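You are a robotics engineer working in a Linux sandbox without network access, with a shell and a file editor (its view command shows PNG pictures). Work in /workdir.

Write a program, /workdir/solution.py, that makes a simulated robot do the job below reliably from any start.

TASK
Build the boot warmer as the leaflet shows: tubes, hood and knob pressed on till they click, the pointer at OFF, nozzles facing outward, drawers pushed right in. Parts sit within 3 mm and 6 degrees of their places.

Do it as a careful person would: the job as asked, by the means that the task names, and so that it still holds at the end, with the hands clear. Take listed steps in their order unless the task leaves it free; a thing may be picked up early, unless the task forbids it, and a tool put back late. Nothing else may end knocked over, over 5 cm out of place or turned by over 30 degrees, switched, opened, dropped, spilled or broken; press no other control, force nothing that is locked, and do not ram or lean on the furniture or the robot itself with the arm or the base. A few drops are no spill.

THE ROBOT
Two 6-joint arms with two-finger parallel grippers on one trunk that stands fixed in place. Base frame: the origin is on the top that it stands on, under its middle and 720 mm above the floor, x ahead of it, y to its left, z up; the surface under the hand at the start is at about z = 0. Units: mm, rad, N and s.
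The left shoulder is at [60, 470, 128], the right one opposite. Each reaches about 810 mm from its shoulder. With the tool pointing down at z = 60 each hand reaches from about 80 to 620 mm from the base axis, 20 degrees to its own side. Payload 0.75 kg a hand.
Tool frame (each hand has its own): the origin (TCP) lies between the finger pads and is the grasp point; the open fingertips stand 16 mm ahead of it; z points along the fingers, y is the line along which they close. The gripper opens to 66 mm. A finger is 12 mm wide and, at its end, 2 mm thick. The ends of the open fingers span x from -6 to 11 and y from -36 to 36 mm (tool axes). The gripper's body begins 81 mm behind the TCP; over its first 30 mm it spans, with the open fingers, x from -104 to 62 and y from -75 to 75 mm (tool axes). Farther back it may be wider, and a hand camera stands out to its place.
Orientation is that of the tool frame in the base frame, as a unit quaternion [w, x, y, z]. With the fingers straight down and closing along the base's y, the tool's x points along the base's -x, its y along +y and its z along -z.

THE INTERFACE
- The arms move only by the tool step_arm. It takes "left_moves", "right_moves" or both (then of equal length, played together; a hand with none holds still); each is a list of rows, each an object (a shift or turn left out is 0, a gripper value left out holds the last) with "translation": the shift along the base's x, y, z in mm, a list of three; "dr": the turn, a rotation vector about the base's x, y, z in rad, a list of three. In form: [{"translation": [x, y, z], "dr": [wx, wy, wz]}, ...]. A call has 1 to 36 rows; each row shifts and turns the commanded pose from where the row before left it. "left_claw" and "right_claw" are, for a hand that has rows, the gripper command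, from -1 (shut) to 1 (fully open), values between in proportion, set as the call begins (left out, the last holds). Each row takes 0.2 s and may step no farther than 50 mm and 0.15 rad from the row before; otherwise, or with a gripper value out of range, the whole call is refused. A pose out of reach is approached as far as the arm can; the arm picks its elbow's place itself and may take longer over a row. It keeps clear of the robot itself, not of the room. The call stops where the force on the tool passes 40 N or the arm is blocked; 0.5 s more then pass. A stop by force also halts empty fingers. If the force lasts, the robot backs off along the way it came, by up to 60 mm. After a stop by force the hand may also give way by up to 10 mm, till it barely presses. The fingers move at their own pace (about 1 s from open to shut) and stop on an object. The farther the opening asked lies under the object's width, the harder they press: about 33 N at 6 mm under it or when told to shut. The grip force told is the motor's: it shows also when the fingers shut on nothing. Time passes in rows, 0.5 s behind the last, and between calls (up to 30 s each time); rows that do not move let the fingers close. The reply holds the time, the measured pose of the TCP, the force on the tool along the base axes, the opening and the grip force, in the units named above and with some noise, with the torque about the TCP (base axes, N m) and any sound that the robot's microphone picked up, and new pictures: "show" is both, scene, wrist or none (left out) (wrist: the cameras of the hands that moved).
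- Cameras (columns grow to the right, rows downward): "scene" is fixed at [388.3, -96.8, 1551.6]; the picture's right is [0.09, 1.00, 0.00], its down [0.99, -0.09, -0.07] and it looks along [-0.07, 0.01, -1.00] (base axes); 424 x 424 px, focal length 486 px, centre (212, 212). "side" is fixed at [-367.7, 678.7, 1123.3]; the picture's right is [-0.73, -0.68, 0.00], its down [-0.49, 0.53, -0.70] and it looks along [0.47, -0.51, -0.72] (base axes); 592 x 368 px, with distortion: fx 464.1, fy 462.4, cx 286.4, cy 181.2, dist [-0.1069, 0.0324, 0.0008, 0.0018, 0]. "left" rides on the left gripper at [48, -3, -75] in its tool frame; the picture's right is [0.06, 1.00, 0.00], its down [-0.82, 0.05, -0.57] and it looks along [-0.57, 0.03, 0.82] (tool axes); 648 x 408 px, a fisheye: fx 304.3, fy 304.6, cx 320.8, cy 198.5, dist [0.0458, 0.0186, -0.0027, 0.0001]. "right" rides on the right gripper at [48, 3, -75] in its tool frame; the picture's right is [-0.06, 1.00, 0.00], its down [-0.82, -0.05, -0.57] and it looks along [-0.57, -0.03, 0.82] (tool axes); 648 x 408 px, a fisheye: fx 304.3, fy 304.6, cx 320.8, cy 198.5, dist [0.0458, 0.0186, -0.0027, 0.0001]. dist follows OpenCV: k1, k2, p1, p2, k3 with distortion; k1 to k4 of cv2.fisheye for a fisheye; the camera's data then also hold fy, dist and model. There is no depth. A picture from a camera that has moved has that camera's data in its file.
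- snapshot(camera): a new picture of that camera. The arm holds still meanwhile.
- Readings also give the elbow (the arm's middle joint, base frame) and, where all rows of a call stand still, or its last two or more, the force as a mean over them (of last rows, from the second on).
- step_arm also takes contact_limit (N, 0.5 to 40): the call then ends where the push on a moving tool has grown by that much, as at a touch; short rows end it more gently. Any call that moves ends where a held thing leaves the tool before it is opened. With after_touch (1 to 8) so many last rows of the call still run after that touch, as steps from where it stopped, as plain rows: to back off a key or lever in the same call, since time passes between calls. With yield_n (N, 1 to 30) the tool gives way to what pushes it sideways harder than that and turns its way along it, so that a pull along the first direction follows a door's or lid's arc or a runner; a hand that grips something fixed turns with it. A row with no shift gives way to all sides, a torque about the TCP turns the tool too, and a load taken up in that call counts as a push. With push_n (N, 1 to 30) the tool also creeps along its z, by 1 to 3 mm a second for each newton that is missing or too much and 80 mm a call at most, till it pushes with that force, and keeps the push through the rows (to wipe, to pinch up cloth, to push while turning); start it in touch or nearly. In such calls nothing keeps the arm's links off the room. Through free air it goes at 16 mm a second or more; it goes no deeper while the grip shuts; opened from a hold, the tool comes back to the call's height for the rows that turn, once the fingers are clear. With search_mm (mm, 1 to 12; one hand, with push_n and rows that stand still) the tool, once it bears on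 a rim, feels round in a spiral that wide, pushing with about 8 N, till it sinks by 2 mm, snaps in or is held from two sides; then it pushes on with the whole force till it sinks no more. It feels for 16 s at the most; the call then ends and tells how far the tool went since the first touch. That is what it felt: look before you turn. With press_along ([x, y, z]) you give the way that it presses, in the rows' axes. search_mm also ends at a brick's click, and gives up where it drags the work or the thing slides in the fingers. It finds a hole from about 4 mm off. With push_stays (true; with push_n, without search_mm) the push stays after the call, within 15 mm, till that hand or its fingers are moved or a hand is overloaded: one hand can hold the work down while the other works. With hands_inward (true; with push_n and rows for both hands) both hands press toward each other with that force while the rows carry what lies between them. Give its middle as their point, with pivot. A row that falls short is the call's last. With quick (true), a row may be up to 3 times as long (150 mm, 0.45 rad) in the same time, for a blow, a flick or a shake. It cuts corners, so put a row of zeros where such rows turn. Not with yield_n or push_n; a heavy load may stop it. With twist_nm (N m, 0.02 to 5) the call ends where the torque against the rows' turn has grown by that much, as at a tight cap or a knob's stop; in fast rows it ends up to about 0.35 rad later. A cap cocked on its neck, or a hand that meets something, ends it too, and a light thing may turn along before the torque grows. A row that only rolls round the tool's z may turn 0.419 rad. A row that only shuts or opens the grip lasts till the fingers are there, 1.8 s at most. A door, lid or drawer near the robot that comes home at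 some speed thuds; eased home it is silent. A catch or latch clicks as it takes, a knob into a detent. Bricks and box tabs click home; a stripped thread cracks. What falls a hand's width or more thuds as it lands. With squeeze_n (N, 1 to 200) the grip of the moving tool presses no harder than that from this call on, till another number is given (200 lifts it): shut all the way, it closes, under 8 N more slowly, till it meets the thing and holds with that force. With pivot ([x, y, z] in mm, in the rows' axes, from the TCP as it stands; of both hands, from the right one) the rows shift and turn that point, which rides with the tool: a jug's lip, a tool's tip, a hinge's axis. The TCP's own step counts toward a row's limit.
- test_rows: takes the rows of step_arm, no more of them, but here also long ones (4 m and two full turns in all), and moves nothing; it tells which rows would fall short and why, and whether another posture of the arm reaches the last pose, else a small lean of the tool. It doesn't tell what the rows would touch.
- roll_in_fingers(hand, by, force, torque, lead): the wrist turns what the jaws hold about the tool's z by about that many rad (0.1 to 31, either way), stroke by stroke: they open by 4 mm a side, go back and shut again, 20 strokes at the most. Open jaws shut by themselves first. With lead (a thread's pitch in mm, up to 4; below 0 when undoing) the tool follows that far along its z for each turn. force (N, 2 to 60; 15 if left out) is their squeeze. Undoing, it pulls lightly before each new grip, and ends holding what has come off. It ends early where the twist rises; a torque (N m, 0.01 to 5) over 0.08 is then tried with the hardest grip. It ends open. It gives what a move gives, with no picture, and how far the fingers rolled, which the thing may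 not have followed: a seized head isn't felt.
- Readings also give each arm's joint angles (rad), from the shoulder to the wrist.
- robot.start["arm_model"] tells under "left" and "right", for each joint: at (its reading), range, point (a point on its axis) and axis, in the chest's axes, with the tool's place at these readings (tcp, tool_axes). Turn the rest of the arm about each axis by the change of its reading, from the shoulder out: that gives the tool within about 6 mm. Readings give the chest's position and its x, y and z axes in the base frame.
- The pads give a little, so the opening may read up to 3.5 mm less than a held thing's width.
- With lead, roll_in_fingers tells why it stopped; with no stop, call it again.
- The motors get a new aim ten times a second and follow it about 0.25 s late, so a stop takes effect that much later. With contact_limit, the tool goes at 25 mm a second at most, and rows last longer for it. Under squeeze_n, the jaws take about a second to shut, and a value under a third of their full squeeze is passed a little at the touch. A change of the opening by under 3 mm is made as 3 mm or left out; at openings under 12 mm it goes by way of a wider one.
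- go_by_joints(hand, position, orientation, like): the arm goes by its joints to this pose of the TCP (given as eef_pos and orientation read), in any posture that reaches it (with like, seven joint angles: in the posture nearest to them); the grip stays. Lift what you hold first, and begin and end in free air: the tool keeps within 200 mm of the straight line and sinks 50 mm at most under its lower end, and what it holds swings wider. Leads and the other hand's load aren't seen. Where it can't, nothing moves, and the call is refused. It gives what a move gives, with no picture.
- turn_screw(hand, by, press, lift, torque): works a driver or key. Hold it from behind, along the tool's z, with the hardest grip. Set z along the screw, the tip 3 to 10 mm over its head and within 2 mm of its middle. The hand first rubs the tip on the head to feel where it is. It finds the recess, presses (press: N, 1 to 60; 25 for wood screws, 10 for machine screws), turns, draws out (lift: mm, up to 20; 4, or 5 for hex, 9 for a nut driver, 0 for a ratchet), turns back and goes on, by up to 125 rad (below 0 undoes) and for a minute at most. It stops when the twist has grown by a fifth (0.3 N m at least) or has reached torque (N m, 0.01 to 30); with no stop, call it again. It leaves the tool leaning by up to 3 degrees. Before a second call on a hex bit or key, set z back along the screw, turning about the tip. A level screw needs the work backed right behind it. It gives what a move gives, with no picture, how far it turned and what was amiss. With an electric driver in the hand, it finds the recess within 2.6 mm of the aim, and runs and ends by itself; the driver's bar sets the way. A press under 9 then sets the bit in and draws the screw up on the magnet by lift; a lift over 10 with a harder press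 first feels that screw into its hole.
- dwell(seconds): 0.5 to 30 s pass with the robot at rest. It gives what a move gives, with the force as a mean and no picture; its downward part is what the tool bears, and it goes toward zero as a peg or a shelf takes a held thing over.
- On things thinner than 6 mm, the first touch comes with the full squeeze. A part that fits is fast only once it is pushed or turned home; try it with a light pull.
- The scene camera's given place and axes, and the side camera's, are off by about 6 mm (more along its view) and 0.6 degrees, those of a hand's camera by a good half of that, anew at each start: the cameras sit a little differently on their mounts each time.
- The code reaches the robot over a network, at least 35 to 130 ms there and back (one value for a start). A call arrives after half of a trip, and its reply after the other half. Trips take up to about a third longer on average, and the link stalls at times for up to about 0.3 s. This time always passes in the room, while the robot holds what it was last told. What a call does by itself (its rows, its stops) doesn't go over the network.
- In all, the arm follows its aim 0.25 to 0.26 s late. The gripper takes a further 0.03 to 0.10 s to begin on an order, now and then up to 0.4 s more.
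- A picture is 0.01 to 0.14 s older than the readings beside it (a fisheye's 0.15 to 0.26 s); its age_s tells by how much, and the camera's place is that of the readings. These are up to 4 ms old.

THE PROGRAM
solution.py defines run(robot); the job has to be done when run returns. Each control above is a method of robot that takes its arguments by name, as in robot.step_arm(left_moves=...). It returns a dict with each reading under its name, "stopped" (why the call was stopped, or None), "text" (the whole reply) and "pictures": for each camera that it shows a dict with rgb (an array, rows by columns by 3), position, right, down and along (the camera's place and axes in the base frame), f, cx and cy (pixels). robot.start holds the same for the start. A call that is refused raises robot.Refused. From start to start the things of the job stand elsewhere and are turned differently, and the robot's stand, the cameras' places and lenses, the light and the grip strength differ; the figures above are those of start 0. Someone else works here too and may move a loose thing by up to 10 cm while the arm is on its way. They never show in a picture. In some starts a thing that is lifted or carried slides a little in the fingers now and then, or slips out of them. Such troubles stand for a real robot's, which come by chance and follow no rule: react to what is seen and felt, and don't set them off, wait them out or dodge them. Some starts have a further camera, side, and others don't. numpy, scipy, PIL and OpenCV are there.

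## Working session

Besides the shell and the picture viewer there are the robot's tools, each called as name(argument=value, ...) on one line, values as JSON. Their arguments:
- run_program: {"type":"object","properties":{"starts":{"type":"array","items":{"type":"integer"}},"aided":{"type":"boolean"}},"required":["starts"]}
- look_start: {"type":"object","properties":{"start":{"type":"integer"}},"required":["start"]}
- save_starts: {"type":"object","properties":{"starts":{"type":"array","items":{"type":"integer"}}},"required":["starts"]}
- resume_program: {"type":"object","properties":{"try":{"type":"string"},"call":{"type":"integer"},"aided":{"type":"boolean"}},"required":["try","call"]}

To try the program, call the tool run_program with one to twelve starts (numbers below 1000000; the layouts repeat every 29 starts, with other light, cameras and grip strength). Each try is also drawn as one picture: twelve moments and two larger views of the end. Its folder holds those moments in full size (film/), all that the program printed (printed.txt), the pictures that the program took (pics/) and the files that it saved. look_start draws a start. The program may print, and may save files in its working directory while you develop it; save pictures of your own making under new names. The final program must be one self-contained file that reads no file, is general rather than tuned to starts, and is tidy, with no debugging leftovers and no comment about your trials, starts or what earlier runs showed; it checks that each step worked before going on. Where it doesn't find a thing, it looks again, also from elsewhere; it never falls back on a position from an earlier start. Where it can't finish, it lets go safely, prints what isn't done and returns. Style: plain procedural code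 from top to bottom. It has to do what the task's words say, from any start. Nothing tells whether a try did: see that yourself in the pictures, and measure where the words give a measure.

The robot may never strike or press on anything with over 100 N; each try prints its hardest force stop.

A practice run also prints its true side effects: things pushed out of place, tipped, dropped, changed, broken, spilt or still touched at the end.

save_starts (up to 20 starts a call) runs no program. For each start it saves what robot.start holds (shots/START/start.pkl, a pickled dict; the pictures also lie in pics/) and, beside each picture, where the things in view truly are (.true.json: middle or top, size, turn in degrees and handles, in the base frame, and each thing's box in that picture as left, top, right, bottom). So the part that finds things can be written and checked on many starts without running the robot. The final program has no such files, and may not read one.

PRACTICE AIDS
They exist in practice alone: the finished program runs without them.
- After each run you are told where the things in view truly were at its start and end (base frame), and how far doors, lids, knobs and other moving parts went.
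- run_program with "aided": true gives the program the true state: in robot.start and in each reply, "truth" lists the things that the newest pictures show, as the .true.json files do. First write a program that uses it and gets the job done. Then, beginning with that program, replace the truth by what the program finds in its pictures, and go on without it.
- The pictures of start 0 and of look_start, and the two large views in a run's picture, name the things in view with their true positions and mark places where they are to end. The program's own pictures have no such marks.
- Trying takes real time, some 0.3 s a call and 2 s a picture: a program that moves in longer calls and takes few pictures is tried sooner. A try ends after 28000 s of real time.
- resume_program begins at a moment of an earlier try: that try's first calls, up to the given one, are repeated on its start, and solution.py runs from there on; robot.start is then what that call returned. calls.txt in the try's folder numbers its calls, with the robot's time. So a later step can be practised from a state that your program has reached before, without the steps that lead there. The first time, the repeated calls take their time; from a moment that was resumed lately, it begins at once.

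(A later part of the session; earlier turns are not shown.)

```bash
cd /workdir; cat src/00*.py src/10_geom.py src/20_mesh.py src/30_vision.py 2>/dev/null
```

```text
"""Builds the boot warmer with two arms and their hand cameras.

All places are kept in the frame of the work board: its origin lies on the table under the middle of
the base, x points away from the robot and y to the left. Each arm is first calibrated against that
frame. Parts are found and measured by fitting their shapes to the edges in the pictures.
Units are mm, rad, N and s; a pose is a 4 x 4 matrix.
"""
from types import SimpleNamespace as Record

import cv2
import numpy as np
from scipy.spatial import ConvexHull, cKDTree
from scipy.spatial.transform import Rotation

X, Y, Z = np.eye(3)
DEG = np.pi / 180
SIDE = {"left": 1, "right": -1}
OTHER = {"left": "right", "right": "left"}


# ---------------------------------------------------------------- poses

def rot(vector):
    return cv2.Rodrigues(np.array(vector, float))[0]


def rotvec(R):
    return Rotation.from_matrix(R).as_rotvec()


def norm(v):
    return np.sqrt((np.asarray(v, float) ** 2).sum(-1))


def unit(v):
    return v / (norm(v)[..., None] + 1e-12)


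def pose(place=(0, 0, 0), turn=(0, 0, 0)):
    T = np.eye(4)
    T[:3, :3] = rot(turn)
    T[:3, 3] = place
    return T


def frame(place, z, y):
    """The pose whose z axis is z and whose y axis lies nearest to y."""
    z = unit(z)
    y = unit(y - z * (z @ y))
    T = pose(place)
    T[:3, :3] = np.column_stack([np.cross(y, z), y, z])
    return T


invert = np.linalg.inv


def apply(T, points):
    return np.asarray(points) @ T[..., :3, :3].swapaxes(-1, -2) + (T[:3, 3] if T.ndim == 2 else T[..., None, :3, 3])


def twist(six):
    return pose(six[3:], six[:3])


def untwist(T):
    return np.r_[rotvec(T[:3, :3]), T[:3, 3]]


def angle(a, b):
    return np.arccos(np.clip(unit(a) @ unit(b), -1, 1))


def grid(*axes):
    return np.stack(np.meshgrid(*axes, indexing="ij"), -1).reshape(-1, len(axes))


# ---------------------------------------------------------------- the arms

UPPER_ARM, ELBOW_SET, FOREARM, HAND = 300.0, 59.55, 300.0, 199.8
JOINT_LOW = np.array([-2.4, -1.7, 0.62, -2.9, 0.25, -2.95])
JOINT_HIGH = np.array([2.4, 1.15, 2.95, 2.9, 2.12, 2.95])
JOINT_SLACK = np.array([2.2, 10.5, 5.5, 3, 2.5, 2.5]) / 1000


def about(axis, angles):
    """Poses turned by these angles about the x, y or z axis (0, 1 or 2)."""
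    T = np.tile(np.eye(4), np.shape(angles) + (1, 1))
    i, j = (axis + 1) % 3, (axis + 2) % 3
    T[..., i, i] = T[..., j, j] = np.cos(angles)
    T[..., j, i], T[..., i, j] = np.sin(angles), -np.sin(angles)
    return T


def links(q):
    """Poses of the elbow, the wrist and the tool for the joint angles q, seen from the shoulder."""
    elbow = about(2, q[..., 0]) @ about(1, q[..., 1]) @ pose([ELBOW_SET, 0, UPPER_ARM]) @ about(1, q[..., 2])
    wrist = elbow @ pose(FOREARM * Z) @ about(2, q[..., 3]) @ about(1, q[..., 4])
    return elbow, wrist, wrist @ about(2, q[..., 5]) @ pose(HAND * Z)


def joints_for(T):
    """Joint angles for tool poses seen from the shoulder; out of reach, the elbow comes out straight."""
    x, y, z = np.moveaxis(T[..., :3, 3] - HAND * T[..., :3, 2], -1, 0)
    upper, bend = np.hypot(ELBOW_SET, UPPER_ARM), np.arctan2(ELBOW_SET, UPPER_ARM)
    fold = np.arccos(np.clip((x * x + y * y + z * z - upper ** 2 - FOREARM ** 2) / (2 * upper * FOREARM), -1, 1))
    waist, elbow = np.arctan2(y, x), fold + bend
    shoulder = np.arctan2(np.hypot(x, y), z) - np.arctan2(FOREARM * np.sin(fold), upper + FOREARM * np.cos(fold)) - bend
    M = about(1, -shoulder - elbow) @ about(2, -waist) @ T
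    return np.stack([waist, shoulder, elbow, np.arctan2(M[..., 1, 2], M[..., 0, 2]),
                     np.arccos(np.clip(M[..., 2, 2], -1, 1)), np.arctan2(M[..., 2, 1], -M[..., 2, 0])], -1)


def shoulder_of(hand):
    return pose([60, 470 * SIDE[hand], 128])


def read_tool(reply, hand):
    w, x, y, z = reply[hand + "_orientation"]
    return pose(reply[hand + "_eef_pos"], Rotation.from_quat([x, y, z, w]).as_rotvec())


def read_joints(reply, hand):
    """The six joint angles, signed alike for both arms and refined by the finer reading of the tool's place."""
    q = np.array(reply[hand + "_joint angles"])[[0, 1, 3, 4, 5, 6]]
    q[[0, 3, 5]] *= -SIDE[hand]
    miss = np.array(reply[hand + "_eef_pos"]) - (shoulder_of(hand) @ links(q)[2])[:3, 3]
    slopes = (links(q + np.eye(6) * 1e-3)[2] - links(q)[2])[:, :3, 3].T
    return q + 1e-3 * slopes.T @ np.linalg.solve(slopes @ slopes.T + 0.01 * np.eye(3), miss)


# ---------------------------------------------------------------- shapes

def circle(radius, z, at=(0, 0), n=24):
    a = np.arange(n) * 2 * np.pi / n
    radius = radius * (1 + 3.3 / n ** 2)
    return np.column_stack([at[0] + radius * np.cos(a), at[1] + radius * np.sin(a), np.full(n, float(z))])


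def rectangle(half_x, half_y, z, at=(0, 0), corner=0):
    points = []
    for k, (i, j) in enumerate([(1, 1), (-1, 1), (-1, -1), (1, -1)]):
        for a in (k + np.linspace(0, 1, 5 if corner else 1)) * np.pi / 2:
            points.append([at[0] + i * (half_x - corner) + corner * np.cos(a),
                           at[1] + j * (half_y - corner) + corner * np.sin(a), z])
    return np.array(points, float)


def loft(rings, paints, T=np.eye(4)):
    """A skin over anticlockwise rings, closed at both ends; paints is one name, or one for each band and cap."""
    ends = [np.tile(ring.mean(0), (len(ring), 1)) for ring in (rings[0], rings[-1])]
    rings = apply(T, np.array([ends[0], *rings, ends[1]]))
    return rings, [paints] * (len(rings) - 1) if isinstance(paints, str) else paints


def lathe(profile, paints, at=(0, 0), n=24):
    return loft([circle(radius, z, at, n) for radius, z in profile], paints)


def block(low, high, paint):
    half, at = (np.array(high) - low) / 2, (np.array(high) + low) / 2
    return loft([rectangle(half[0], half[1], z, at) for z in (low[2], high[2])], paint)


def patch(rings, paints, T=np.eye(4)):
    """A flat print on a surface: its outlines from the outside in, and the paints around and within them."""
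    middle = rings[0].mean(0)
    rim = middle + (rings[0] - middle) * 1.01
    return apply(T, np.array([rim, *rings, np.tile(middle, (len(rim), 1))])), paints


def shape(*skins):
    """Joins skins into faces with normals and paints, and the edges between the faces."""
    quads, paints, ends, sides = [], [], [], []
    for rings, names in skins:
        n, first = rings.shape[1], len(quads)
        for k, name in enumerate(names):
            for i in range(n):
                j, face = (i + 1) % n, first + k * n + i
                quads.append([rings[k, i], rings[k, j], rings[k + 1, j], rings[k + 1, i]])
                paints.append(name)
                ends.append([rings[k, j], rings[k + 1, j]])
                sides.append([face, first + k * n + j])
                if k:
                    ends.append([rings[k, i], rings[k, j]])
                    sides.append([face, face - n])
    quads, paints, sides = np.array(quads), np.array(paints), np.array(sides)
    normals = unit(np.cross(quads[:, 2] - quads[:, 0], quads[:, 3] - quads[:, 1]))
    sharp = (normals[sides[:, 0]] * normals[sides[:, 1]]).sum(1) < 0.75
    return Record(quads=quads, normals=normals, middles=quads.mean(1), paints=paints, ends=np.array(ends),
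                  sides=sides, sharp=sharp, printed=paints[sides[:, 0]] != paints[sides[:, 1]])


def scatter(model, spacing):
    """Points about spacing apart on a shape's faces, and the face of each."""
    points, faces = [], []
    for face, (a, b, c, d) in enumerate(model.quads):
        counts = [int(max(norm(b - a), norm(c - d)) * 2 / spacing) + 2, int(max(norm(d - a), norm(c - b)) * 2 / spacing) + 2]
        u, v = grid(*[np.linspace(0, 1, count) for count in counts]).T[..., None]
        points.append((a * (1 - u) + b * u) * (1 - v) + (d * (1 - u) + c * u) * v)
        faces += [face] * len(u)
    points = np.vstack(points)
    keep = np.unique(np.round(points / spacing), axis=0, return_index=True)[1]
    return points[keep], np.array(faces)[keep]


def hidden(model, eye, points, margin=1.0):
    """Which points the shape covers as seen from eye; all in the shape's frame."""
    height = ((model.middles - eye) * model.normals).sum(1)
    front = height < -1e-6
    corners, lines = model.quads[front] - eye, points - eye
    walls = np.cross(corners, np.roll(corners, -1, 1)).transpose(1, 2, 0)
    through = (lines @ walls[0] <= 1e-6) & (lines @ walls[1] <= 1e-6)
    through &= (lines @ walls[2] <= 1e-6) & (lines @ walls[3] <= 1e-6)
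    i, j = np.nonzero(through)
    share = height[front][j] / np.minimum((lines[i] * model.normals[front][j]).sum(1), -1e-9)
    covered = np.zeros(len(points), bool)
    covered[i[(1 - share) * norm(lines[i]) > margin]] = True
    return covered


# ---------------------------------------------------------------- pictures

BRIGHTNESS = {"black": 0, "dark": 1, "orange": 2, "red": 2, "blue": 2, "ring": 3, "wood": 3, "grey": 4, "white": 5}


def project(lens, points):
    """Pixels of points that are given in the camera's frame."""
    out = np.hypot(points[..., 0], points[..., 1]) + 1e-9
    if lens.get("model") == "fisheye":
        a, k = np.arctan2(out, points[..., 2]), lens["dist"]
        b = a * a
        scale = a * (1 + b * (k[0] + b * (k[1] + b * (k[2] + b * k[3])))) / out
    else:
        scale = 1 / np.maximum(points[..., 2], 1e-3)
    return np.stack([lens["cx"] + lens["f"] * scale * points[..., 0],
                     lens["cy"] + lens.get("fy", lens["f"]) * scale * points[..., 1]], -1)


def rays(lens, pixels):
    """Directions, in a hand camera's frame, in which it sees these pixels."""
    x, y = (pixels[..., 0] - lens["cx"]) / lens["f"], (pixels[..., 1] - lens["cy"]) / lens["fy"]
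    out, a = np.hypot(x, y) + 1e-12, np.linspace(0, 1.6, 800)
    a = np.interp(out, a * np.polyval([*lens["dist"][::-1], 1], a * a), a)
    return np.stack([np.sin(a) * x / out, np.sin(a) * y / out, np.cos(a)], -1)


def sample(image, pixels):
    flat = pixels.reshape(-1, 2).astype(np.float32)
    padded = np.vstack([flat, np.zeros((1000 - len(flat) % 1000, 2), np.float32)]).reshape(-1, 1000, 2)
    values = cv2.remap(image, padded, None, cv2.INTER_LINEAR, borderMode=cv2.BORDER_REPLICATE)
    return values.reshape(-1, *image.shape[2:])[:len(flat)].reshape(pixels.shape[:-1] + image.shape[2:])


def ramp(value, low, high):
    return np.clip((value - low) / (high - low), 0, 1)


def given_camera(picture):
    return frame(picture["position"], np.array(picture["along"]), np.array(picture["down"]))


def in_picture(view, pixels, margin=3):
    rows, columns = view.colour.shape[:2]
    inside = (pixels > margin).all(-1) & (pixels < [columns - 1 - margin, rows - 1 - margin]).all(-1)
    return inside & (norm(pixels - [view.lens["cx"], view.lens["cy"]]) < 350)


def make_view(picture, camera):
    """A picture scaled to its white, with a map for each paint of how well the pixels match it."""
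    rgb = picture["rgb"].astype(np.float32)
    few = rgb[::4, ::4].reshape(-1, 3) + 1
    plain = few[(few.max(1) < 1.32 * few.min(1)) & (few.max(1) < 250) & (few.mean(1) > 0.7 * np.percentile(few.mean(1), 90))]
    cast = np.median(plain / plain.mean(1, keepdims=True), 0) if len(plain) > 200 else np.ones(3)
    colour = (rgb / cast / np.clip(np.percentile(few.max(1), 90), 110, 235)).astype(np.float32)
    red, green, blue = cv2.split(cv2.GaussianBlur(colour, (0, 0), 0.7) + 0.02)
    top, low = np.maximum(np.maximum(red, green), blue), np.minimum(np.minimum(red, green), blue)
    plain = ramp(top - low - 0.2 * top, 0.08, 0.0)
    warm = ramp(green / red, 0.72, 0.6) * ramp(blue / red, 0.62, 0.5) * ramp(red, 0.12, 0.2)
    maps = {"orange": warm * ramp((green - blue) / (red - blue + 1e-3), 0.08, 0.16),
            "red": warm * ramp((green - blue) / (red - blue + 1e-3), 0.18, 0.1),
            "blue": ramp(blue - 1.2 * red, 0.02, 0.09),
            "dark": ramp(top, 0.56, 0.4) * plain,
            "black": ramp(top, 0.7, 0.45) * plain,
            "wood": ramp(blue / red, 0.9, 0.82) * ramp(green / red, 0.62, 0.72) * ramp(top, 0.15, 0.25),
            "ring": ramp(top, 0.15, 0.25) * plain,
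            "grey": ramp(top, 0.2, 0.35) * ramp(low / top, 0.68, 0.8),
            "white": ramp(top, 0.3, 0.45) * ramp(low / top, 0.62, 0.76)}
    lens = {key: picture[key] for key in ("f", "fy", "cx", "cy", "dist", "model") if key in picture}
    return Record(colour=colour, maps=maps, lens=lens, camera=camera, covers=[])


def outline(model, T, view, spacing, covers=()):
    """Points along the edges of a shape at pose T that show in the view, spacing pixels apart."""
    to_camera = invert(view.camera) @ T
    eye = invert(to_camera)[:3, 3]
    front = (((eye - model.middles) * model.normals).sum(1) > 0)[model.sides]
    rim = front[:, 0] != front[:, 1]
    edges = np.flatnonzero(rim | (model.sharp | model.printed) & front[:, 0])
    a, b = unit(model.ends[edges, 0] - eye), unit(model.ends[edges, 1] - eye)
    run = np.r_[0, np.cumsum(norm(a - b))] * view.lens["f"]
    at = np.interp(np.arange(spacing / 2, run[-1], spacing), run, np.arange(len(run)))
    edges, share = edges[np.minimum(at.astype(int), len(edges) - 1)], at % 1
    along = model.ends[edges, 1] - model.ends[edges, 0]
    points = model.ends[edges, 0] + share[:, None] * along
    rim, sides = rim[edges], model.sides[edges]
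    inner, outer = np.where(front[edges, :1], sides, sides[:, ::-1]).T
    away = np.where(rim[:, None], model.normals[inner] + model.normals[outer], points - model.middles[inner])
    along = unit(np.where((rim & ~model.sharp[edges])[:, None], np.cross(away, points - eye), along))
    across = unit(np.cross(along, points - eye))
    across *= np.sign((across * away).sum(1))[:, None]
    pixels = project(view.lens, apply(to_camera, points))
    tangent = unit(project(view.lens, apply(to_camera, points + 0.1 * along)) - pixels)
    normal = tangent[:, ::-1] * [1, -1]
    normal *= np.sign(((project(view.lens, apply(to_camera, points + 0.1 * across)) - pixels) * normal).sum(1))[:, None]
    shown = in_picture(view, pixels) & (apply(to_camera, points)[:, 2] > 10)
    shown &= rim | (np.abs(model.normals[inner] * unit(points - eye)).sum(1) > 0.1)
    beside = across * (norm(points - eye) / view.lens["f"])[:, None]
    shown[shown] = ~hidden(model, eye, (points + 0.3 * beside * rim[:, None])[shown], 1.5)
    for cover, place in [*view.covers, *covers]:
        to_cover = invert(place) @ T
        probes = apply(to_cover, np.vstack([(points + 3 * beside)[shown], (points - 3 * beside)[shown]]))
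        shown[shown] = ~hidden(cover, apply(to_cover, eye), probes, 2.5).reshape(2, -1).any(0)
    found = dict(points=points, pixels=pixels, normal=normal, tangent=tangent, rim=rim, edges=edges, share=share,
                 inner=model.paints[inner], outer=np.where(rim, "", model.paints[outer]))
    return Record(**{key: value[shown] for key, value in found.items()})


def find_edges(view, line, reach):
    """For each outline point: how far out along its normal the matching edge lies, and how clear that edge is."""
    steps = np.arange(-reach - 2.5, reach + 2.6, 0.5)
    pixels = line.pixels[:, None] + steps[:, None] * line.normal[:, None]
    colour = sum(sample(view.colour, pixels + side * line.tangent[:, None]) for side in (-1, 0, 1)) / 3
    colour = colour ** 1.5
    change = colour[:, 6:-2] - colour[:, 2:-6] + 2 * (colour[:, 5:-3] - colour[:, 3:-5])
    strength = norm(change) / 3.5
    level = np.maximum(colour[:, 8:], colour[:, :-8]).max(2) + 0.08
    score = strength / (strength + 0.12 * level)
    for inner, outer in set(zip(line.inner, line.outer)):
        rows = (line.inner == inner) & (line.outer == outer)
        match = sample(view.maps[inner], pixels[rows])
        score[rows] *= 0.15 + 0.85 * match[:, :-8]
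        if not outer:
            score[rows] *= 1 - (0.2 if inner in ("white", "grey", "wood") else 0.5) * match[:, 8:]
            if inner == "dark":
                score[rows] *= np.where(change[rows].sum(2) > 0, 1, 0.3)
        elif outer == inner:
            score[rows] *= 0.7 * match[:, 8:]
        else:
            score[rows] *= change[rows].sum(2) * (BRIGHTNESS[outer] - BRIGHTNESS[inner]) > 0
    steps = steps[5:-5]
    low, middle, high = strength[:, :-2], strength[:, 1:-1], strength[:, 2:]
    score = score[:, 1:-1] * (middle >= low) * (middle > high) * in_picture(view, pixels[:, 5:-5], 1)
    best = np.arange(len(score)), (score * np.exp(-0.4 * (steps / reach) ** 2)).argmax(1)
    fine = 0.25 * (low[best] - high[best]) / np.minimum(low[best] - 2 * middle[best] + high[best], -1e-9)
    return steps[best[1]] + np.clip(fine, -0.25, 0.25), ramp(score[best], 0.1, 0.5)


def fit(model, T, views, spread, reaches=(6, 4, 2.5, 1.5), pivot=None, covers=(), spacing=3):
    """Moves a shape from pose T onto the edges in the views.

    spread tells how far it may turn about and shift along the axes of pivot, which is T unless given.
    The result holds the pose, the share of the edges that were met, and how firmly they hold the pose.
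    """
    pivot = T if pivot is None else pivot
    local, moved, prior = invert(pivot) @ T, np.zeros(6), np.diag(1 / np.square(spread))
    firmness, met, count = np.zeros((6, 6)), 0.0, 0
    for reach in reaches:
        points, planes, heights, weights, rims = [], [], [], [], []
        for view in views:
            line = outline(model, pivot @ twist(moved) @ local, view, spacing, covers)
            if not len(line.points):
                continue
            offset, clear = find_edges(view, line, reach)
            edge = line.pixels + offset[:, None] * line.normal
            camera = invert(pivot) @ view.camera
            ray = rays(view.lens, edge)
            plane = unit(np.cross(ray, rays(view.lens, edge + line.tangent))) @ camera[:3, :3].T
            plane *= view.lens["f"] / norm(apply(twist(moved) @ local, line.points) - camera[:3, 3])[:, None]
            points.append(apply(local, line.points))
            planes.append(plane)
            heights.append(plane @ camera[:3, 3])
            weights.append(clear)
            rims.append(line.outer != line.inner)
        if not points:
            break
        points, planes, heights, weights, rims = map(np.concatenate, (points, planes, heights, weights, rims))
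        for scale in np.array([0.7, 0.4, 0.25, 0.2]) * reach + 0.2:
            turned = points @ rot(moved[:3]).T
            miss = ((turned + moved[3:]) * planes).sum(1) - heights
            slopes = np.hstack([np.cross(turned, planes), planes])
            weighted = slopes.T * (weights / (1 + (miss / scale) ** 2) ** 2 * spacing / 3)
            firmness = weighted @ slopes
            step = -np.linalg.solve(firmness + prior, weighted @ miss + prior @ moved)
            moved = np.r_[rotvec(rot(step[:3]) @ rot(moved[:3])), moved[3:] + step[3:]]
        count = rims.sum()
        met = (weights * np.exp(-0.5 * (miss / 0.8) ** 2))[rims].sum() / max(count, 1)
    return Record(T=pivot @ twist(moved) @ local, met=met, length=count * spacing, firmness=firmness, moved=moved)
```

```bash
cd /workdir; cat src/35_hand.py src/40_things.py
```

```text
# ---------------------------------------------------------------- the hand

def finger_shape(side, sections):
    """A shut finger, from sections that give z, the span along x and the span along y."""
    return shape(loft([rectangle((x1 - x0) / 2, (y1 - y0) / 2, z, ((x0 + x1) / 2, side * (y0 + y1) / 2))
                       for z, x0, x1, y0, y1 in sections], "dark"))


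def body_points():
    """Points on the hand behind its fingers: rail, camera, camera block and wrist."""
    boxes = [([-12, -75, -100], [38, 75, -74]), ([38, -12, -96], [63, 12, -71]), ([-112, -22, -131], [-68, 22, -89]),
             ([-68, -20, -130], [-12, 20, -100]), ([-42, -25, -130], [22, 25, -100])]
    return scatter(shape(*[block(low, high, "dark") for low, high in boxes]), 11)[0]


def finger_points(side):
    near, far = scatter(FINGERS[side], 3)[0], scatter(FINGERS[side], 8)[0]
    return np.vstack([near[near[:, 2] > -14], far[far[:, 2] <= -14]])


FINGER = [(-76, -15, 32, 7, 25.6), (-54, -26, 33, 6.2, 25.6), (-47, -24, 31.5, 5.8, 25.6), (-38, -20.5, 21, 5.2, 24.5),
          (-26.2, -16.2, 16.75, 4.06, 20.66), (15.05, -1.25, 8.75, -0.1, 1.6)]
FINGERS = {side: finger_shape(side, FINGER) for side in (1, -1)}
BODY_POINTS = body_points()
FINGER_POINTS = np.vstack([finger_points(1), finger_points(-1)])
FOREARM_POINTS, WRIST_POINTS = np.outer(np.arange(0, 301, 30), Z), np.outer([0, 25, 50], Z)


def hand_points(opening):
    return FINGER_POINTS + np.outer(np.where(np.arange(len(FINGER_POINTS)) < len(FINGER_POINTS) / 2, 0.5, -0.5) * opening, Y)


# ---------------------------------------------------------------- the things

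BOARD_TOP, BASE_TOP, WELL_TOP, HOLDER_TOP, SPIGOT = 9.0, 79.0, 83.0, 27.0, 16.0
SOCKETS = grid([43, -43], [95, -95])
SLOTS = [3.0, 41.0]
SPINDLE = np.array([-46.0, 0])
NOZZLE_HOLDERS = grid([78], [215, 295, -215, -295])
TUBE_HOLDERS = grid([105, 30], [385, -385])
SPINS = about(2, np.arange(24) * 15 * DEG)


def fixture_shape():
    """The board with its holders, and the base."""
    skins = [block([-145, -420, 0], [145, 420, BOARD_TOP], "wood"),
             loft([rectangle(80, 130, z, corner=15) for z in (BOARD_TOP, BASE_TOP - 0.4)], "dark"),
             lathe([(3, BASE_TOP), (3, 89)], "dark", SPINDLE, 8),
             block([-14, -25.5, BASE_TOP], [58, 25.5, WELL_TOP], "dark")]
    skins += [patch([circle(radius, BASE_TOP, at) for radius in (19.5, 14)], ["dark", "ring", "black"]) for at in SOCKETS]
    for places, outer, inner in ((NOZZLE_HOLDERS, 18.1, 13.15), (TUBE_HOLDERS, 18.8, 13.9)):
        profile = [(outer, BOARD_TOP), (outer, HOLDER_TOP), (inner, HOLDER_TOP), (inner, BOARD_TOP + 0.5)]
        skins += [lathe(profile, "wood", at, 16) for at in places]
    return shape(*skins)


def tube_shape(length):
    profile = [(11.55, -SPIGOT), (13.15, -13.5), (13.15, 0), (18.8, 0), (18.8, 5), (15.5, 5), (15.5, length),
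               (13.05, length), (13.05, length - 30)]
    return shape(lathe(profile, ["dark"] * 8 + ["black"] * 2))


def nozzle_shape():
    """A spigot and a collar along z, and a bend that opens toward x."""
    rings = [circle(*step) for step in [(10.8, -15.85), (12.65, -13), (12.65, 0), (16.35, 0), (16.35, 13.4)]]
    knots = np.array([[0, 0, 13.4], [0, 0, 35.05], [20.4, 0, 43.5], [45.35, 0, 48.05]])
    radii = np.array([[15.77, 15.77, 0], [14.51, 13.85, 0], [14.84, 14.41, 0], [11.54, 11.95, 0]])
    for t in np.linspace(0, 1, 11):
        blend = np.array([(1 - t) ** 3, 3 * t * (1 - t) ** 2, 3 * t * t * (1 - t), t ** 3])
        heading = np.array([(1 - t) ** 2, 2 * t * (1 - t), t * t]) @ np.diff(knots, axis=0)
        rings.append(apply(frame(blend @ knots, heading, Y), circle(1, 0) * (blend @ radii)))
    rings.append(knots[3] + (rings[-1] - knots[3]) * 0.85)
    return shape(loft(rings, ["orange"] * len(rings) + ["black"]))


def drawer_shape():
    """A tray with its front plate and handle toward x."""
    tray = [rectangle(34.7 - wall, 28.7 - wall, z, (-13.35, 0)) for wall, z in [(0, 0.75), (0, 17.8), (3.2, 17.8), (3.2, 4.3)]]
    return shape(loft(tray, "blue"), block([21.35, -32.6, 0.1], [25.05, 32.6, 25.2], "blue"),
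                 block([24.6, -6.65, 1.45], [48.7, 6.65, 24.9], "blue"))


def hood_shape():
    shell = [rectangle(28.6 - wall, 38.9 - wall, z) for wall, z in [(2.5, 28), (2.5, 0), (0, 0), (0, 31.1)]]
    vents = [patch([rectangle(19.8, 1.97, 31.15, (0, 7.87 * (k - 3.5)))], ["grey", "black"]) for k in range(8)]
    return shape(loft(shell, "grey"), *vents)


def knob_shape():
    """The pointer lies along x."""
    return shape(lathe([(14.73, 0), (14.73, 15.9), (12.73, 17.9)], "red"),
                 patch([rectangle(6.84, 1.46, 17.95, (7.28, 0))], ["red", "white"]))


def cartridge_shape():
    faces = [frame([0, 10.05 * side, 23.75], side * Y, Z) for side in (1, -1)]
    return shape(loft([rectangle(21, 8, 0), rectangle(23, 10, 2), rectangle(23, 10, 44)], "white"),
                 *[patch([rectangle(18.5, 14.3, 0)], ["white", "black"], face) for face in faces])


def grips(point, across, width, leans, cost=0.0, turns=SPINS[:1]):
    """Tool poses that pinch a point of a part, coming from above it or leaning by so many degrees."""
    found = []
    for turn in turns:
        for lean in leans:
            for side in (1, -1):
                T = turn @ frame(point, rot(across * lean * DEG) @ -Z, side * across) @ pose([-2.5, 0, -6])
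                found.append(Record(T=T, width=width, cost=cost + (lean / 90) ** 2))
    return found


def make_kind(name, model, paint, alike, rests, holds):
    """alike lists the turns that leave the part the same; rests, the directions that can point up as it lies."""
    points = scatter(model, 3)[0]
    corners, tree = model.quads.reshape(-1, 3), cKDTree(scatter(model, 1.5)[0])
    holds = [hold for hold in holds if all(
        tree.query(apply(hold.T, group), distance_upper_bound=room)[0].min() > room
        for group, room in ((hand_points(hold.width + 5), 1.6), (BODY_POINTS, 12)))]
    return Record(name=name, model=model, paint=paint, alike=alike, rests=unit(np.array(rests, float)), points=points,
                  few=scatter(model, 7)[0], hull=corners[ConvexHull(corners).vertices],
                  middle=(corners.min(0) + corners.max(0)) / 2, grips=np.array([hold.T for hold in holds]),
                  widths=np.array([hold.width for hold in holds]), costs=np.array([hold.cost for hold in holds]))


def tube_kind(name, length):
    holds = [hold for z in np.arange(length - 12, 25, -13)
             for hold in grips(z * Z, Y, 31, [0, 15, 30, 45, 55, 65, 75, 90], z / 200)]
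    return make_kind(name, tube_shape(length), "dark", SPINS, [Z, X + 3.3 / length * Z], holds)


FIXTURE = fixture_shape()
EVERY_WAY = np.arange(-165, 181, 15)
LONG_TUBE, SHORT_TUBE = tube_kind("long tube", 140), tube_kind("short tube", 80)
NOZZLE = make_kind("nozzle", nozzle_shape(), "orange", SPINS[:1], [Z, Y, -Y],
                   grips(9 * Z, Y, 32.7, [30, 45, 55, 65, 75, 90], 0.3, SPINS)
                   + grips(np.array([2.0, 0, 24]), Y, 29.5, EVERY_WAY) + grips(np.array([10.0, 0, 35]), Y, 27.5, EVERY_WAY, 0.4))
DRAWER = make_kind("drawer", drawer_shape(), "blue", SPINS[:1], [Z], grips(np.array([38.0, 0, 14]), Y, 13.3, EVERY_WAY))
HOOD = make_kind("hood", hood_shape(), "grey", SPINS[::12], [Z],
                 [hold for y in (0, 14, -14) for hold in grips(np.array([0, y, 20.0]), X, 57.2, EVERY_WAY, abs(y) / 30)])
KNOB = make_kind("knob", knob_shape(), "red", SPINS[:1], [Z], grips(12.5 * Z, Y, 29.5, [0, 15, 30, 45], 0, SPINS))
CARTRIDGE = make_kind("cartridge", cartridge_shape(), "white", SPINS[::12], [Z, Y],
                      grips(36 * Z, Y, 20, EVERY_WAY) + grips(36 * Z, X, 46, EVERY_WAY, 0.3))
```

```bash
cd /workdir; cat src/50_motion.py src/70_plan.py
```

```text
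# ---------------------------------------------------------------- keeping clear

WALL = 760.0


def room_gap(work, points):
    """How far points lie from the table, the board, the base, the leaflets, the wall and the robot's feet."""
    def prism(out, top):
        return np.hypot(np.maximum(out, 0), np.maximum(z - top, 0)) + np.minimum(np.maximum(out, z - top), 0)

    x, y, z = np.moveaxis(points, -1, 0)
    across = np.abs(y)
    gaps = [z, prism(np.maximum(np.abs(x) - 145, across - 420), BOARD_TOP),
            prism(np.hypot(np.maximum(np.abs(x) - 65, 0), np.maximum(across - 115, 0)) - 15, BASE_TOP),
            prism(np.maximum(np.abs(x - 22) - 36, across - 25.5), WELL_TOP), prism(np.hypot(x - SPINDLE[0], y) - 3, 90),
            prism(np.hypot(x - 78, np.abs(across - 255) - 40) - 18.1, HOLDER_TOP),
            prism(np.hypot(np.abs(x - 67.5) - 37.5, across - 385) - 18.8, HOLDER_TOP),
            np.maximum(0.81 * (175 - x) + 0.59 * z, z - 280), prism(np.maximum(190 - x, across - 100), 50),
            y - work.origin[1] + WALL, np.hypot(x - work.origin[0], y - work.origin[1]) - 45]
    for arm in work.arms.values():
        out = np.hypot(x - arm.stand[0, 3], y - arm.stand[1, 3])
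        gaps += [prism(out - 110, 20), prism(out - 72, 170)]
    return np.minimum.reduce(gaps)


def part_cloud(work, but=()):
    """A search tree over the surfaces of the parts that lie or stand somewhere."""
    clouds = [apply(part.T, part.kind.points) for part in work.parts if part.seen and not any(part is other for other in but)]
    return cKDTree(np.vstack([[[0, 0, -1000.0]], *clouds]))


def gaps(work, arm, qs, opening, cloud, load=np.zeros((0, 3))):
    """For each posture: the least room toward fixed things, and that of each point of the arm toward the parts."""
    elbow, wrist, tool = (arm.stand @ T for T in links(qs + arm.offsets))
    groups = [(apply(tool, hand_points(opening)), 0), (apply(tool, BODY_POINTS), 7), (apply(tool, load), 0),
              (apply(elbow, FOREARM_POINTS), 42), (apply(wrist, WRIST_POINTS), 45)]
    points = np.concatenate([group for group, _ in groups], 1)
    radii = np.concatenate([np.full(group.shape[1], radius) for group, radius in groups])
    loose = np.full(points.shape[:2], 100.0)
    for chosen, reach in ((radii < 10, 30), (radii > 10, 70)):
        near = chosen & (points[..., 2] < cloud.maxes[2] + reach)
        loose[near] = np.minimum(cloud.query(points[near], distance_upper_bound=reach)[0], 100)
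    fixed = room_gap(work, points.astype(np.float32))
    if work.unseen_height:
        fixed = np.minimum(fixed, np.maximum(points[..., 2] - work.unseen_height, 140 - np.abs(points[..., 1])))
    other = work.arms[OTHER[arm.hand]]
    for centre in (other.stand @ links(other.q + other.offsets)[2] @ pose(-100 * Z))[None, :3, 3]:
        fixed = np.minimum(fixed, norm(points - centre) - 125)
    return (fixed - radii).min(1), loose - radii


# ---------------------------------------------------------------- moving

class Trouble(Exception):
    """A step did not work."""


def tool_pose(arm, q=None):
    return arm.stand @ links((arm.q if q is None else q) + arm.offsets)[2]


def solve(arm, T):
    return joints_for(invert(arm.stand) @ T) - arm.offsets


def strain(qs):
    """The cost of postures: it grows toward the joints' limits and is infinite beyond them."""
    room = np.minimum(qs - JOINT_LOW, JOINT_HIGH - qs)
    return np.where(room.min(-1) > 0, (ramp(room, 0.4, 0) ** 2) @ [1, 1, 1.5, 1, 1.5, 1], np.inf)


def take_readings(work, reply):
    for arm in work.arms.values():
        arm.q, arm.opening = read_joints(reply, arm.hand), reply[arm.hand + "_opening"]
        arm.force = np.array(reply[arm.hand + "_ft_force"])


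def step(work, arm, rows, opening=None, **options):
    if opening is not None:
        options[arm.hand + "_claw"] = float(np.clip(opening / 33 - 1, -1, 1))
    reply = work.robot.step_arm(**{arm.hand + "_moves": rows}, **options)
    take_readings(work, reply)
    return reply


def steer(work, arm, postures, pace=1.0, picture=False, **options):
    """Goes through postures on straight lines in joint space, leading each joint by what its friction holds back."""
    path = [arm.q]
    for q in postures:
        tools = links(np.linspace(path[-1], q, 21))[2]
        turns = Rotation.from_matrix(tools[1:, :3, :3] @ tools[:-1, :3, :3].swapaxes(1, 2)).magnitude()
        effort = np.maximum(np.maximum(norm(np.diff(tools[:, :3, 3], axis=0)) / 34, turns / 0.115), np.abs(q - path[-1]).max() / 4)
        run = np.r_[0, np.cumsum(effort + 1e-9)] / pace
        shares = np.interp(np.linspace(0, run[-1], int(run[-1]) + 2)[1:], run, np.linspace(0, 1, 21))
        path += list(path[-1] + shares[:, None] * (q - path[-1]))
    for first in range(0, len(path) - 1, 34):
        piece, lead = path[first:first + 35], arm.lead
        commands = [piece[0]]
        for before, after in zip(piece, piece[1:]):
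            lead = np.where(np.abs(after - before) > 0.0012, np.sign(after - before) * JOINT_SLACK, lead)
            commands.append(after + lead - arm.lead)
        tools, start = links(np.array(commands))[2], arm.q
        rows = [{"translation": (b[:3, 3] - a[:3, 3]).tolist(), "dr": rotvec(b[:3, :3] @ a[:3, :3].T).tolist()}
                for a, b in zip(tools, tools[1:])]
        if picture and first + 34 >= len(path) - 1:
            rows, options["show"] = rows + [{}, {}], "wrist"
        reply = step(work, arm, rows, **options)
        arm.lead = np.clip(arm.lead + commands[-1] - commands[0] - (arm.q - start), -JOINT_SLACK, JOINT_SLACK)
        if reply["stopped"]:
            break
    return reply


def glide(work, arm, T, pace=0.5, **options):
    """Takes the tool to the pose T on a straight line."""
    now = tool_pose(arm)
    shift, turn = T[:3, 3] - now[:3, 3], rotvec(now[:3, :3].T @ T[:3, :3])
    shares = np.linspace(0, 1, int(max(norm(shift) / (33 * pace), norm(turn) / (0.11 * pace))) + 2)[1:]
    postures = solve(arm, np.array([pose(shift * share) @ now @ pose(turn=turn * share) for share in shares]))
    if np.abs(np.diff([arm.q, *postures], axis=0)).max() > 0.6 or (postures[:, 2] < 0.35).any():
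        raise Trouble("the arm cannot go straight there")
    return steer(work, arm, postures, **options)


def settle(work, arm, T, point=np.zeros(3), within=(1, 1, 1), tries=6):
    """Corrects the tool's pose until a point that rides with it is this near its aim, along the board's axes."""
    for _ in range(tries):
        now = tool_pose(arm)
        miss = norm((apply(now, point) - apply(T, point)) / within)
        if miss < 1 and norm(rotvec(now[:3, :3] @ T[:3, :3].T)) < 0.015:
            return True
        if glide(work, arm, T)["stopped"]:
            break
    return False


def route(work, arm, goal, opening, load=np.zeros((0, 3)), but=()):
    """Postures on a short, free way to the posture goal, or None."""
    cloud = part_cloud(work, but)

    def room(qs):
        fixed, loose = gaps(work, arm, qs, opening, cloud, load)
        return np.minimum(fixed, loose.min(1))

    def length(a, b):
        return np.abs((a - b) * [500, 500, 400, 200, 250, 130]).sum(-1)

    def free(a, b):
        qs = np.linspace(a, b, int(length(a, b) / 28) + 3)[1:-1]
        needed = np.minimum(np.minimum(ends[0] + 0.1 * length(qs, arm.q), ends[1] + 0.1 * length(qs, goal)) - 2, 20)
        return all((room(qs[k::4]) >= needed[k::4]).all() for k in (2, 0, 1, 3) if k < len(qs))

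    ends = room(np.array([arm.q, goal]))
    vias = []
    for q in (arm.q, goal):
        tool = tool_pose(arm, q)
        shifts = [lift * Z - back * tool[:3, 2] for lift, back in [(45, 0), (100, 0), (170, 0), (0, 50), (60, 70), (150, 90)]]
        raised = solve(arm, np.array([pose(shift) @ tool for shift in shifts]))
        raised = [via for via in raised if strain(via) < np.inf and np.abs(via - q).max() < 1.5]
        raised += [np.r_[q[0], -0.5, 1.5, q[3:]], np.r_[q[0], -0.5, 1.5, 0, 1.5, q[5]]]
        vias.append([q] + [via for via, gap in zip(raised, room(np.array(raised))) if gap > 15])
    known = {}
    pairs = [(i, j) for i in range(len(vias[0])) for j in range(len(vias[1]))]
    for i, j in sorted(pairs, key=lambda pair: length(np.array([arm.q, vias[0][pair[0]], vias[1][pair[1]]]),
                                                      np.array([vias[0][pair[0]], vias[1][pair[1]], goal])).sum()):
        legs = [(("out", i), arm.q, vias[0][i])] * (i > 0) + [(("in", j), vias[1][j], goal)] * (j > 0)
        for key, a, b in legs:
            if key not in known:
                known[key] = free(a, b)
        if all(known[key] for key, _, _ in legs) and free(vias[0][i], vias[1][j]):
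            return [vias[0][i]] * (i > 0) + [vias[1][j]] * (j > 0) + [goal]
    return None


def travel(work, arm, goal, opening=None, **options):
    """Takes the arm, with what it holds, through free air to the posture goal."""
    load = apply(arm.held.in_hand, arm.held.kind.few) if arm.held else np.zeros((0, 3))
    way = route(work, arm, goal, max(arm.opening, opening or 0), load, [arm.held])
    if way is None:
        raise Trouble("no free way")
    reply = steer(work, arm, way, opening=opening, **options)
    if reply["stopped"]:
        raise Trouble("stopped on the way: " + reply["stopped"])
    return reply


# ---------------------------------------------------------------- choosing grips

def stance(arm, kind, T, out):
    """The ways of an arm to hold a part at the pose T, which it leaves or reaches by the shift out.

    Their costs count only the postures until check_stance has added what stands in the way.
    """
    tools = T @ kind.alike[:, None] @ kind.grips
    qs = solve(arm, np.array([tools, tools @ pose(-30 * Z), tools @ pose(-60 * Z), pose(out / 2) @ tools, pose(out) @ tools]))
    cost = strain(qs).max(0) + 0.3 * (1 + tools[..., 2, 2])
    cost[(np.abs(qs - qs[0]).max((0, 3)) > 0.8) | (tools[..., 2, 2] > 0.2)] = np.inf
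    return Record(arm=arm, T=T, out=out, tools=tools, qs=qs, cost=cost, openings=np.zeros(cost.shape))


def check_stance(work, spot, turn, grip, width, cloud):
    """Adds to the cost of one way of holding how tight it is, and picks the fingers' opening for it."""
    def tightness(qs, opening):
        fixed, loose = gaps(work, spot.arm, qs, opening, cloud)
        if fixed.min() < 1.5 or loose[:, len(FINGER_POINTS):].min() < 0:
            return np.inf
        return ramp(fixed.min(), 7, 0) ** 2 + 2 * ramp(loose.min(), 12, 2) ** 2 + 0.1 * (loose < 2.5).sum(1).max()

    qs = spot.qs[:, turn, grip]
    cost, opening = tightness(qs[[0, 3, 4]], width), 66
    if cost < np.inf:
        extra, opening = min((tightness(qs[:3], min(width + more, 66)) + price, min(width + more, 66))
                             for more, price in ((22, 0), (13, 0.4)))
        cost = max(cost, extra)
    spot.cost[turn, grip] += cost
    spot.openings[turn, grip] = opening


def cheapest(work, part, plans):
    """The cheapest of some plans, with its legs' grips; a plan is a price and a list of pairs of stances."""
    def best_grip(leg):
        total = part.kind.costs + leg[0].cost.min(0) + leg[1].cost.min(0)
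        return total.argmin(), total.min()

    cloud = part_cloud(work, [part])
    bounds = [0.0] * len(plans)
    while plans and min(bounds) < np.inf:
        chosen = int(np.argmin(bounds))
        price, legs = plans[chosen]
        picks = [best_grip(leg) for leg in legs]
        total = price + sum(cost for _, cost in picks)
        if total > bounds[chosen]:
            bounds[chosen] = total
            continue
        ways = [(spot, spot.cost[:, grip].argmin(), grip) for leg, (grip, _) in zip(legs, picks) for spot in leg]
        unchecked = [way for way in ways if not way[0].openings[way[1:]]]
        if not unchecked:
            return Record(cost=total, arm=ways[0][0].arm, grip=ways[0][2], direct=len(legs) == 1, ends=[
                Record(spot=spot, T=spot.T @ part.kind.alike[turn], tool=spot.tools[turn, grip], opening=spot.openings[turn, grip])
                for spot, turn, grip in ways[:2]])
        for spot, turn, grip in unchecked:
            check_stance(work, spot, turn, grip, part.kind.widths[grip], cloud)
    return None
```

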